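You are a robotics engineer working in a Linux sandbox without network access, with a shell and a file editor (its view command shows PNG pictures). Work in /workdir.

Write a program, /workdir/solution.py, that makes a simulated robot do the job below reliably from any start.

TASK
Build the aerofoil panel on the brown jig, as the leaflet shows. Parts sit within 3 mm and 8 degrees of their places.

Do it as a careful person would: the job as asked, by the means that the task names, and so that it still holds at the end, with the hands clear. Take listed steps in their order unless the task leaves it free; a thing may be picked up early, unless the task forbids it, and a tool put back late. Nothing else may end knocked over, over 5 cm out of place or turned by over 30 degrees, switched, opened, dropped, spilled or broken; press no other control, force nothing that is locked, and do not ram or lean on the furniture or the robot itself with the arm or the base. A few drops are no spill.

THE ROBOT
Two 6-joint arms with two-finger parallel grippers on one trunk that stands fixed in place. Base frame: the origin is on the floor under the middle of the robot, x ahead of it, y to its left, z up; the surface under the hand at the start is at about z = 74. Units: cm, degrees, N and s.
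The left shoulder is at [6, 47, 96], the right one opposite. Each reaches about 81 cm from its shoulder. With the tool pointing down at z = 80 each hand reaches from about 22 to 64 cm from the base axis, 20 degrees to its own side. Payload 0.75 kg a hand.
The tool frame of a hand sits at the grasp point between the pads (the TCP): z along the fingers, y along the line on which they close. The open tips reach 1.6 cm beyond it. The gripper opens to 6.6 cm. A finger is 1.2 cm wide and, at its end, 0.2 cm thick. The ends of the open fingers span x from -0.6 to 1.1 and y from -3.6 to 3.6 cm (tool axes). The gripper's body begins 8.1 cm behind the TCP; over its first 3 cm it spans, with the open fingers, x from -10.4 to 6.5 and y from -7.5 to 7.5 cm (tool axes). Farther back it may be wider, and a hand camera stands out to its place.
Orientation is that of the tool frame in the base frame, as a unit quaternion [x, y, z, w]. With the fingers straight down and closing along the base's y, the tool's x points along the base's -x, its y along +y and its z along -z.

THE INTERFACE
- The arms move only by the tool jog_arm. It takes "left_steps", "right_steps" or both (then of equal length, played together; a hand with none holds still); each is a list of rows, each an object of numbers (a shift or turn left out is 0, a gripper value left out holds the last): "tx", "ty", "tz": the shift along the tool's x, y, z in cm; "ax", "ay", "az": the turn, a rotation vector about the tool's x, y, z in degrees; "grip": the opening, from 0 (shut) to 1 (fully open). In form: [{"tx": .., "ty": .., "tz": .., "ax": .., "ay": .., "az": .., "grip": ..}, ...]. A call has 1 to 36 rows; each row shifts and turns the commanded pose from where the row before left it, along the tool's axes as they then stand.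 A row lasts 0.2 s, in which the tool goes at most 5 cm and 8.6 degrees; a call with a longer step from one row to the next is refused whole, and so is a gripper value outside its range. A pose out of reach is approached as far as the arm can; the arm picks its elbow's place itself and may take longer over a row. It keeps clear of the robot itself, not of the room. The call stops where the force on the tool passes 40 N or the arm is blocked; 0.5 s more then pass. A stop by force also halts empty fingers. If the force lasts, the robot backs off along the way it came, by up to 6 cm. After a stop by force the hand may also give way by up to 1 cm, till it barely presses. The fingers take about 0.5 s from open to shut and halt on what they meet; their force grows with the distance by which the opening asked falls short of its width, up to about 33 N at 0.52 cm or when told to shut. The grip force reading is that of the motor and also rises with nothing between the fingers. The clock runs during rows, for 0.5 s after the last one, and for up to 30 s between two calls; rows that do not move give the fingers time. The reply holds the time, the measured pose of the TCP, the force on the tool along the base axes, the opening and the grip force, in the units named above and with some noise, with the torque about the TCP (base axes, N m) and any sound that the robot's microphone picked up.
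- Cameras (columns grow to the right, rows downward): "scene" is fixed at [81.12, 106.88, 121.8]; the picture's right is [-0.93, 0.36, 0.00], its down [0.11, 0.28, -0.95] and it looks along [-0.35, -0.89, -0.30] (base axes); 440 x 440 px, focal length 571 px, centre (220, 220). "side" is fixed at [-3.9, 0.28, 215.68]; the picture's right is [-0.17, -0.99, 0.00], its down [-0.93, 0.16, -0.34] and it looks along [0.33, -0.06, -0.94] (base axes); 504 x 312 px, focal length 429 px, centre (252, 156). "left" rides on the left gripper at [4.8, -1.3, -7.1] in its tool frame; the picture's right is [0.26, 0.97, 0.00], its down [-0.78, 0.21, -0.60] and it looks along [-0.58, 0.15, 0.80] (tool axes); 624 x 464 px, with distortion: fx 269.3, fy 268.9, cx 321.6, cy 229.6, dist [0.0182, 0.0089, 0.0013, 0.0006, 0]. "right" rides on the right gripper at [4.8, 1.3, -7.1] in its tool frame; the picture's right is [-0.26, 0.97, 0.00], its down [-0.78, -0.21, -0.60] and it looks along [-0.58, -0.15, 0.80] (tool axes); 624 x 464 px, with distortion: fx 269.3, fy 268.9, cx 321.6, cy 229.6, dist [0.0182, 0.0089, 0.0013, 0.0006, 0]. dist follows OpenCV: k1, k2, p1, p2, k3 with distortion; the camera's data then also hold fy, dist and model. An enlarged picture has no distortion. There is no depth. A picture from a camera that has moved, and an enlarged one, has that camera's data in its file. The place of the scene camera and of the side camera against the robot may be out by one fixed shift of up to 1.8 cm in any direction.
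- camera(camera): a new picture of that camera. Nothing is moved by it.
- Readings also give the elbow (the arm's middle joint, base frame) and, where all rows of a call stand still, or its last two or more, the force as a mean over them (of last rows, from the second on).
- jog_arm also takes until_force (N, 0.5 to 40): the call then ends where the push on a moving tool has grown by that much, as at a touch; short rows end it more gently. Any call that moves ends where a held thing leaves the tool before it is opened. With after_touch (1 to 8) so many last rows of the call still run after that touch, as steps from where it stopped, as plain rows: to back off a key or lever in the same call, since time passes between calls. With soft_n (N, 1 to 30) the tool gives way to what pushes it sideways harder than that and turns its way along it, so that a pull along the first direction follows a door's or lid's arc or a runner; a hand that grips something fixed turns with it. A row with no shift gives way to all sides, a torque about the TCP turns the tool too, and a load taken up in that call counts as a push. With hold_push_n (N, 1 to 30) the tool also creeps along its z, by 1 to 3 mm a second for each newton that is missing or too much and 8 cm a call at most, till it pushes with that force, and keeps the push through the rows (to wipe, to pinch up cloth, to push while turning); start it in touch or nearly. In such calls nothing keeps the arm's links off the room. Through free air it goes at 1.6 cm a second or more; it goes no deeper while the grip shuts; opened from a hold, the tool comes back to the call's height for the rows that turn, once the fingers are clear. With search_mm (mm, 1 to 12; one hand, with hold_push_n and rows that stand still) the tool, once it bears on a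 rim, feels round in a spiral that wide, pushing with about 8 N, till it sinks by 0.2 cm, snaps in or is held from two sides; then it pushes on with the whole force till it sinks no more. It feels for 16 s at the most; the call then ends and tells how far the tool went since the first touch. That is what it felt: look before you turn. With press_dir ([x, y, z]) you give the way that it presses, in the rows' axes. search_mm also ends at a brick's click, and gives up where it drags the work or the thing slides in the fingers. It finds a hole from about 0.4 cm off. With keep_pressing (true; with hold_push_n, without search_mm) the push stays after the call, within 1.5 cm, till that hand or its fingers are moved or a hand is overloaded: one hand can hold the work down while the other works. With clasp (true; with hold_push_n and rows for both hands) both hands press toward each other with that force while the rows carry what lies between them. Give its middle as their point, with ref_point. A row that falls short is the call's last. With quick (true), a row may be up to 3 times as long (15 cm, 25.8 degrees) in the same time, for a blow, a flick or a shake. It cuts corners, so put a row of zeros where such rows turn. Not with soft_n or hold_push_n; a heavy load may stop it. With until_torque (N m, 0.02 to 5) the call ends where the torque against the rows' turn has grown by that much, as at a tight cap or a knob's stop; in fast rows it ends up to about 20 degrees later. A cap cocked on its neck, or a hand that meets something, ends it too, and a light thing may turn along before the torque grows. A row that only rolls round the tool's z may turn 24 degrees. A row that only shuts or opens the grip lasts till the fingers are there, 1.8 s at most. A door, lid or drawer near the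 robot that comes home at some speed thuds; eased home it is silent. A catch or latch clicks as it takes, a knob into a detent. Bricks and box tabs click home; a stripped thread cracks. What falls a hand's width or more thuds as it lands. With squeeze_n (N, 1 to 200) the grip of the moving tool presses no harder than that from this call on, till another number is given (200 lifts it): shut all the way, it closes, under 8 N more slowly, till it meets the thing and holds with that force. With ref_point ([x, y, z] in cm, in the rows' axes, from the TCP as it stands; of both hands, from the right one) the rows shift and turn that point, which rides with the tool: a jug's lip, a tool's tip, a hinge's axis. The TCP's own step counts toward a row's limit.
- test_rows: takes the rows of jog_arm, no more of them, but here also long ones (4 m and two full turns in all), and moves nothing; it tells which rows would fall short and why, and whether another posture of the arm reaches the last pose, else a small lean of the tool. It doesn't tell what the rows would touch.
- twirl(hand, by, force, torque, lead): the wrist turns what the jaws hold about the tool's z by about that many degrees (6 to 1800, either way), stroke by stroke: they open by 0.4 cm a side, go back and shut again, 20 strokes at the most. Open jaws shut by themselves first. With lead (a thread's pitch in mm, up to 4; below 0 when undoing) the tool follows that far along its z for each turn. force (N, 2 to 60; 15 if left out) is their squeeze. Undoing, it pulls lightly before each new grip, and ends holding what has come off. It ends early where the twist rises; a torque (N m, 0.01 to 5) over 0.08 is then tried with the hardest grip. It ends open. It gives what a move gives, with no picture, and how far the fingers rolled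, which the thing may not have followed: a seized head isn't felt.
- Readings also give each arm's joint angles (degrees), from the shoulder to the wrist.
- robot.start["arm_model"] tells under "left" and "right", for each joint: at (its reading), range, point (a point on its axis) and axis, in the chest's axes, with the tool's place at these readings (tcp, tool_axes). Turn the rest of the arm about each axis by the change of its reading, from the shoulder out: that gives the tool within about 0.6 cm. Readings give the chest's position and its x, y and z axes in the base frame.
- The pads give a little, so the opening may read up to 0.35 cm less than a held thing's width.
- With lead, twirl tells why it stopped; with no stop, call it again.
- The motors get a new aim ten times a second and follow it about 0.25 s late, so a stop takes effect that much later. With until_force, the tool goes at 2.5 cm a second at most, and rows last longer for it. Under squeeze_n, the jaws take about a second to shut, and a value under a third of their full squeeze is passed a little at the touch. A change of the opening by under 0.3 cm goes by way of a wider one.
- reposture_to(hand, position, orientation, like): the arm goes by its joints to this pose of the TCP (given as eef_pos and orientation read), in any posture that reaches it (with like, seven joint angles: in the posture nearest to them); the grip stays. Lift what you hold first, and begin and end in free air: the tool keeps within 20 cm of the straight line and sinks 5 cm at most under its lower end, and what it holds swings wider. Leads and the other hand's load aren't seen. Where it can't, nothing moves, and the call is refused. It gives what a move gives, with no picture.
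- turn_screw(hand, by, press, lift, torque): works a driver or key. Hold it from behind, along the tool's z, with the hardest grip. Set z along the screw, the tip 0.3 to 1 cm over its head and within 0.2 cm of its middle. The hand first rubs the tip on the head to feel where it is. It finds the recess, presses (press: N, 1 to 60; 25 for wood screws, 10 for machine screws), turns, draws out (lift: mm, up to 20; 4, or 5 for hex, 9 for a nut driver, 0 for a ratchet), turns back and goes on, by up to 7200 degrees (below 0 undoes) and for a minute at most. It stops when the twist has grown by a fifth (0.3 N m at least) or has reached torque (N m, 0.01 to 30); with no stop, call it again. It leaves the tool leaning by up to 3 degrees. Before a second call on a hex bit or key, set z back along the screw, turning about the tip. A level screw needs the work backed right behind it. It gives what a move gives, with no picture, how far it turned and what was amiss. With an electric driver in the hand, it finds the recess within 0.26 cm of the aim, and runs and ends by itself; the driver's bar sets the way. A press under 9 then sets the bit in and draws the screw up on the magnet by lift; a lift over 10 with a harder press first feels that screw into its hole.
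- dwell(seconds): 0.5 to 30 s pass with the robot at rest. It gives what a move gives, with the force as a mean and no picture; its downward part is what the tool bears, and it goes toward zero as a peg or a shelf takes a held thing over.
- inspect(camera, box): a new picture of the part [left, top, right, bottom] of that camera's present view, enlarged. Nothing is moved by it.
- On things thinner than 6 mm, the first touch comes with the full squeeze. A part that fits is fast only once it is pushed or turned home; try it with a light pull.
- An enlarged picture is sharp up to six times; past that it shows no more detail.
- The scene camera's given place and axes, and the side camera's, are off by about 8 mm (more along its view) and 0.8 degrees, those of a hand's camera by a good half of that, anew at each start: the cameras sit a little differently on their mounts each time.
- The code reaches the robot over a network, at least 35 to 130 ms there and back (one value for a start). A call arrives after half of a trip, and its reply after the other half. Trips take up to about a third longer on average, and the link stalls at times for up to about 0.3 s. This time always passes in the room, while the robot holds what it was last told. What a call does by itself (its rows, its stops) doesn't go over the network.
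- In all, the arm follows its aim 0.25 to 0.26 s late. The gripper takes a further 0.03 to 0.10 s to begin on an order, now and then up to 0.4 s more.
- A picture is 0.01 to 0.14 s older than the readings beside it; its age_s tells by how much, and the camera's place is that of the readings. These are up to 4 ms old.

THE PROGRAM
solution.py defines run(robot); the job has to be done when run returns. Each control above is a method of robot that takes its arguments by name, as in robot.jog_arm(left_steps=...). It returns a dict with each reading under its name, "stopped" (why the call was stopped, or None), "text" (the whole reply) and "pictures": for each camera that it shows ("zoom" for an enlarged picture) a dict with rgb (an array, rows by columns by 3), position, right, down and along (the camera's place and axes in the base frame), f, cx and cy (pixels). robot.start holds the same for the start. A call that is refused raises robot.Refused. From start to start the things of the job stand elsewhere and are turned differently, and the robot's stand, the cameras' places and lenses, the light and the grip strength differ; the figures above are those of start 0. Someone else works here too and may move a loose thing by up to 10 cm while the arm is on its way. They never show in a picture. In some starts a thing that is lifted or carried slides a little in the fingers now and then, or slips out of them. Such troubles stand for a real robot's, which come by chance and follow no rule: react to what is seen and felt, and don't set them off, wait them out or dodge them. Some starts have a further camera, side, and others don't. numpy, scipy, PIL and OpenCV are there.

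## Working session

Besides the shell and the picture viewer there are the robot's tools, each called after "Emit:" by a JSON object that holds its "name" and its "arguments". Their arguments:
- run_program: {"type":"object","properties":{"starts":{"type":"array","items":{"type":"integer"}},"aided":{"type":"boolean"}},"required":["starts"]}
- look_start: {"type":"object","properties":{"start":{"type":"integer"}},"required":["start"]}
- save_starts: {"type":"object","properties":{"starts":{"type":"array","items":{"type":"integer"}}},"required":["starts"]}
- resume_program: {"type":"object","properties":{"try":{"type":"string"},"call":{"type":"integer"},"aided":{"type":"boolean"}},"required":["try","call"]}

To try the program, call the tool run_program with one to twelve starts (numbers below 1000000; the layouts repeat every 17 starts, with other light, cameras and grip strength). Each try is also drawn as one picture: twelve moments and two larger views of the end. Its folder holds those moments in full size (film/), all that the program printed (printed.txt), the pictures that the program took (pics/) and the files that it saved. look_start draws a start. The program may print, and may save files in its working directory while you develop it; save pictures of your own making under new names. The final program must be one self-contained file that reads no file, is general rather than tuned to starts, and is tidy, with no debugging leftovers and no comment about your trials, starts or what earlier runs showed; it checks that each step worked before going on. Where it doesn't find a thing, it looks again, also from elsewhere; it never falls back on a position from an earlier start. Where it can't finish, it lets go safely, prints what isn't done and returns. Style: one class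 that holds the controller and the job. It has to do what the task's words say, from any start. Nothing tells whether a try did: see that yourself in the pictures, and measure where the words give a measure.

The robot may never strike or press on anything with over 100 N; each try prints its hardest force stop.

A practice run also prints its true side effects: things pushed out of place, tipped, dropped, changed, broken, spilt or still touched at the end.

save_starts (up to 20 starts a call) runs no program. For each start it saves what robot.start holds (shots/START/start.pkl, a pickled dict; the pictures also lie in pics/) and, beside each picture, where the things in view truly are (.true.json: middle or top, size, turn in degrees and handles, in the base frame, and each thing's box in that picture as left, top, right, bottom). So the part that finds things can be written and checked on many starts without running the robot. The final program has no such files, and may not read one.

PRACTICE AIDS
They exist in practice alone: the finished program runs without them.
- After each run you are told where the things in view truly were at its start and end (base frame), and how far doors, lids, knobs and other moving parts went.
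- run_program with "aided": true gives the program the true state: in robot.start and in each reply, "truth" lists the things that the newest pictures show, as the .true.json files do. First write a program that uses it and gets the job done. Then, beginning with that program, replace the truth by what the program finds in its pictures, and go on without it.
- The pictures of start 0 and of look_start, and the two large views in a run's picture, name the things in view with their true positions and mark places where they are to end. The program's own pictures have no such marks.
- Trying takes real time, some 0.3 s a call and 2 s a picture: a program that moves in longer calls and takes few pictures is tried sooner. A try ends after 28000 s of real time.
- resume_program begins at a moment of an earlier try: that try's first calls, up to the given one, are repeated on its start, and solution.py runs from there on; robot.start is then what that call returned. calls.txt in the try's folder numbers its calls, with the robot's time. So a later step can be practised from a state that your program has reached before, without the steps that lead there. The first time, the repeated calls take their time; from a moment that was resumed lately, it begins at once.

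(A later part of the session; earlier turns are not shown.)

```bash
cd /workdir && cmp solution.py tmp/solution_064.py && echo same && wc -l solution.py && python -m py_compile solution.py && echo compiles && grep -nE "open\(|pickle|np\.load|imread|imwrite|truth|\.save\(" solution.py; cat dev/fin.py; python dev/fin.py 064; ls
```

```text
same
2355 solution.py
compiles
"fin.py RUN : montage of the last pictures that show the whole panel (right hand, check view)"
import glob,json,sys,os,numpy as np,cv2
from PIL import Image
ims=[]
for d in sorted(glob.glob(f'/workdir/runs/{sys.argv[1]}_start*'),key=lambda d:int(d.split('start')[1])):
    st=int(d.split('start')[1]);T=[]
    for f in glob.glob(f'/workdir/shots/{st%17}/pics/*.true.json'): T+=[t for t in json.load(open(f))['things'] if 'rib' in t['name']]
    xj=T[0]['centre'][0]+1.5;yj=max(t['centre'][1] for t in T)-42.1
    fs=sorted(glob.glob(d+'/pics/*_right.png')+glob.glob(d+'/pics/*_left.png'),key=lambda f:int(os.path.basename(f).split('_')[0]))
    row=[]
    for side,yy in (('right',-8),('left',8)):
        for f in fs[::-1]:
            if side not in f: continue
            c=json.load(open(f[:-3]+'json'));p=np.array(c['position'])
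            if p[2]<92: continue
            X,Y=np.meshgrid(np.arange(5,-10.5,-1/22),np.arange(19,-3.5,-1/22) if yy>0 else np.arange(3.5,-19,-1/22),indexing='ij')
            P=np.stack([X+xj,Y+yj,0*X+77.8],-1)-p;z=P@c['along'];u=c['f']*(P@c['right'])/z+c['cx'];v=c['f']*(P@c['down'])/z+c['cy']
            if ((u>0)&(u<624)&(v>0)&(v<464)).mean()<.8: continue
            im=cv2.remap(np.array(Image.open(f).convert('RGB')),u.astype('f'),v.astype('f'),cv2.INTER_CUBIC)
            im=(255*(im/255)**.75).astype(np.uint8);cv2.putText(im,f'{st} {os.path.basename(f)[:-4]}',(4,16),0,.55,(255,255,0),2);row.insert(0,im);break
    ims.append(np.hstack(row+[np.zeros_like(row[0])]*(2-len(row))))
while len(ims)%2: ims.append(0*ims[0])
M=np.vstack([np.hstack(ims[k:k+2]) for k in range(0,len(ims),2)]);Image.fromarray(cv2.resize(M,None,fx=.8,fy=.8,interpolation=cv2.INTER_AREA)).save('/workdir/tmp/m.png')
__pycache__
dev
dv.sh
mk.sh
mont.py
pics
rs.py
runs
shots
solution.py
src
start0
tmp
```

View /workdir/tmp/m.png

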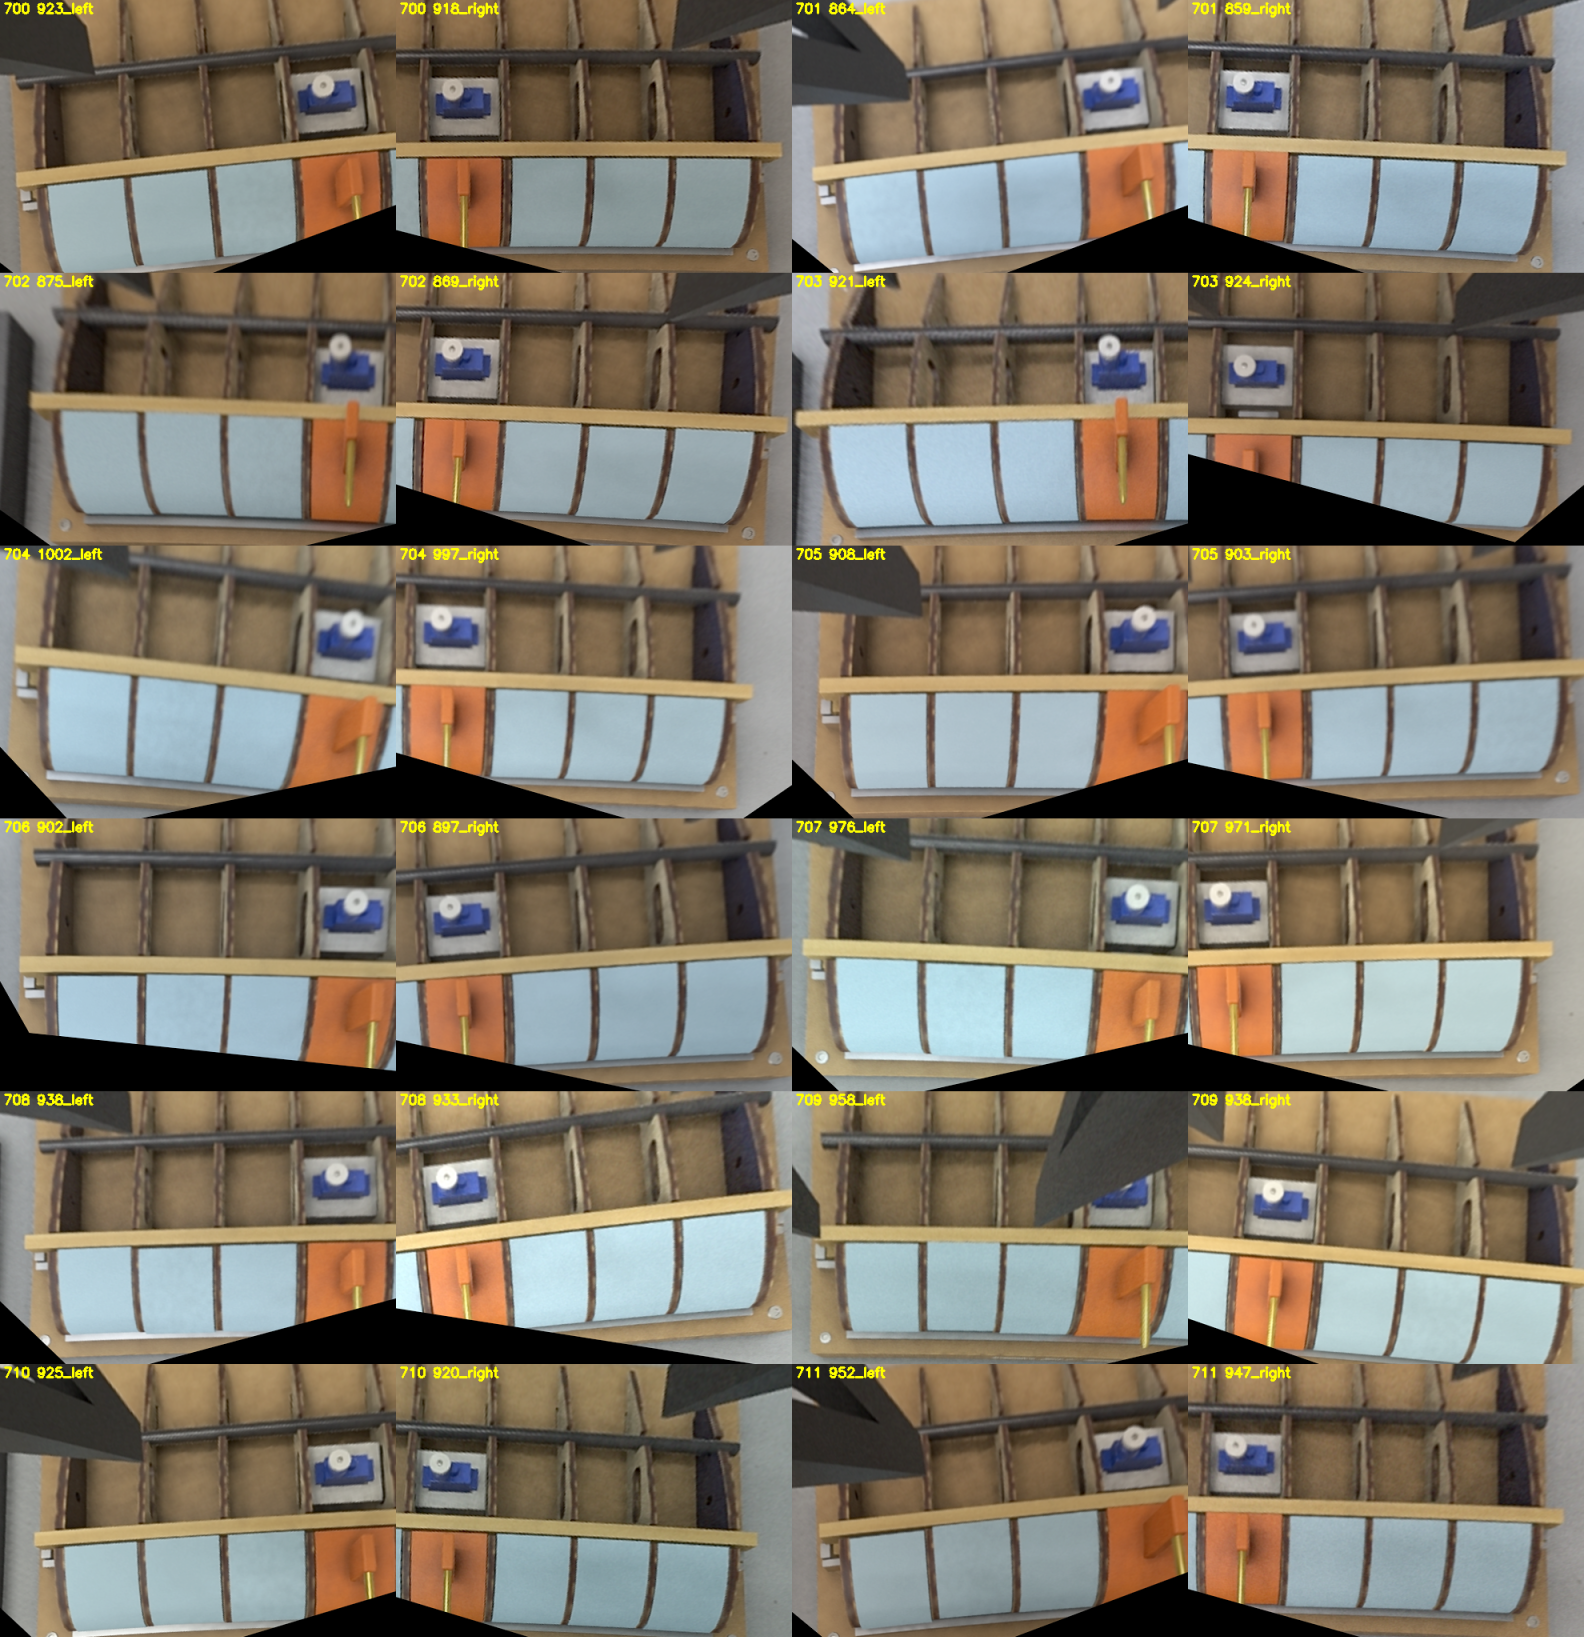

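```bash
cd /workdir && ls -d runs/064_* && ls runs/064_start700 && for d in runs/064_start*; do echo "== $d"; tail -n 6 $d/printed.txt; done
```

```text
runs/064_start700
runs/064_start701
runs/064_start702
runs/064_start703
runs/064_start704
runs/064_start705
runs/064_start706
runs/064_start707
runs/064_start708
runs/064_start709
runs/064_start710
runs/064_start711
calls.txt
film
film.png
pics
printed.txt
solution.py
== runs/064_start700
The panel is built.
== runs/064_start701
The panel is built.
== runs/064_start702
The panel is built.
== runs/064_start703
the foam block is not where it was
The panel is built.
== runs/064_start704
the right arm did not finish a move: stopped in row 2 (right hand): the force on the tool passed its limit at 40 N (the readings are from after the stop); the commanded pose is now the measured one
a pose is out of the right arm's reach
a pose is out of the right arm's reach
the fingers did not close on a part
the foam block is not where it was
The panel is built.
== runs/064_start705
The panel is built.
== runs/064_start706
the foam block is not where it was
The panel is built.
== runs/064_start707
the fingers did not close on a part
the foam block is not where it was
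The panel is built.
== runs/064_start708
The panel is built.
== runs/064_start709
The panel is built.
== runs/064_start710
The panel is built.
== runs/064_start711
The panel is built.
```

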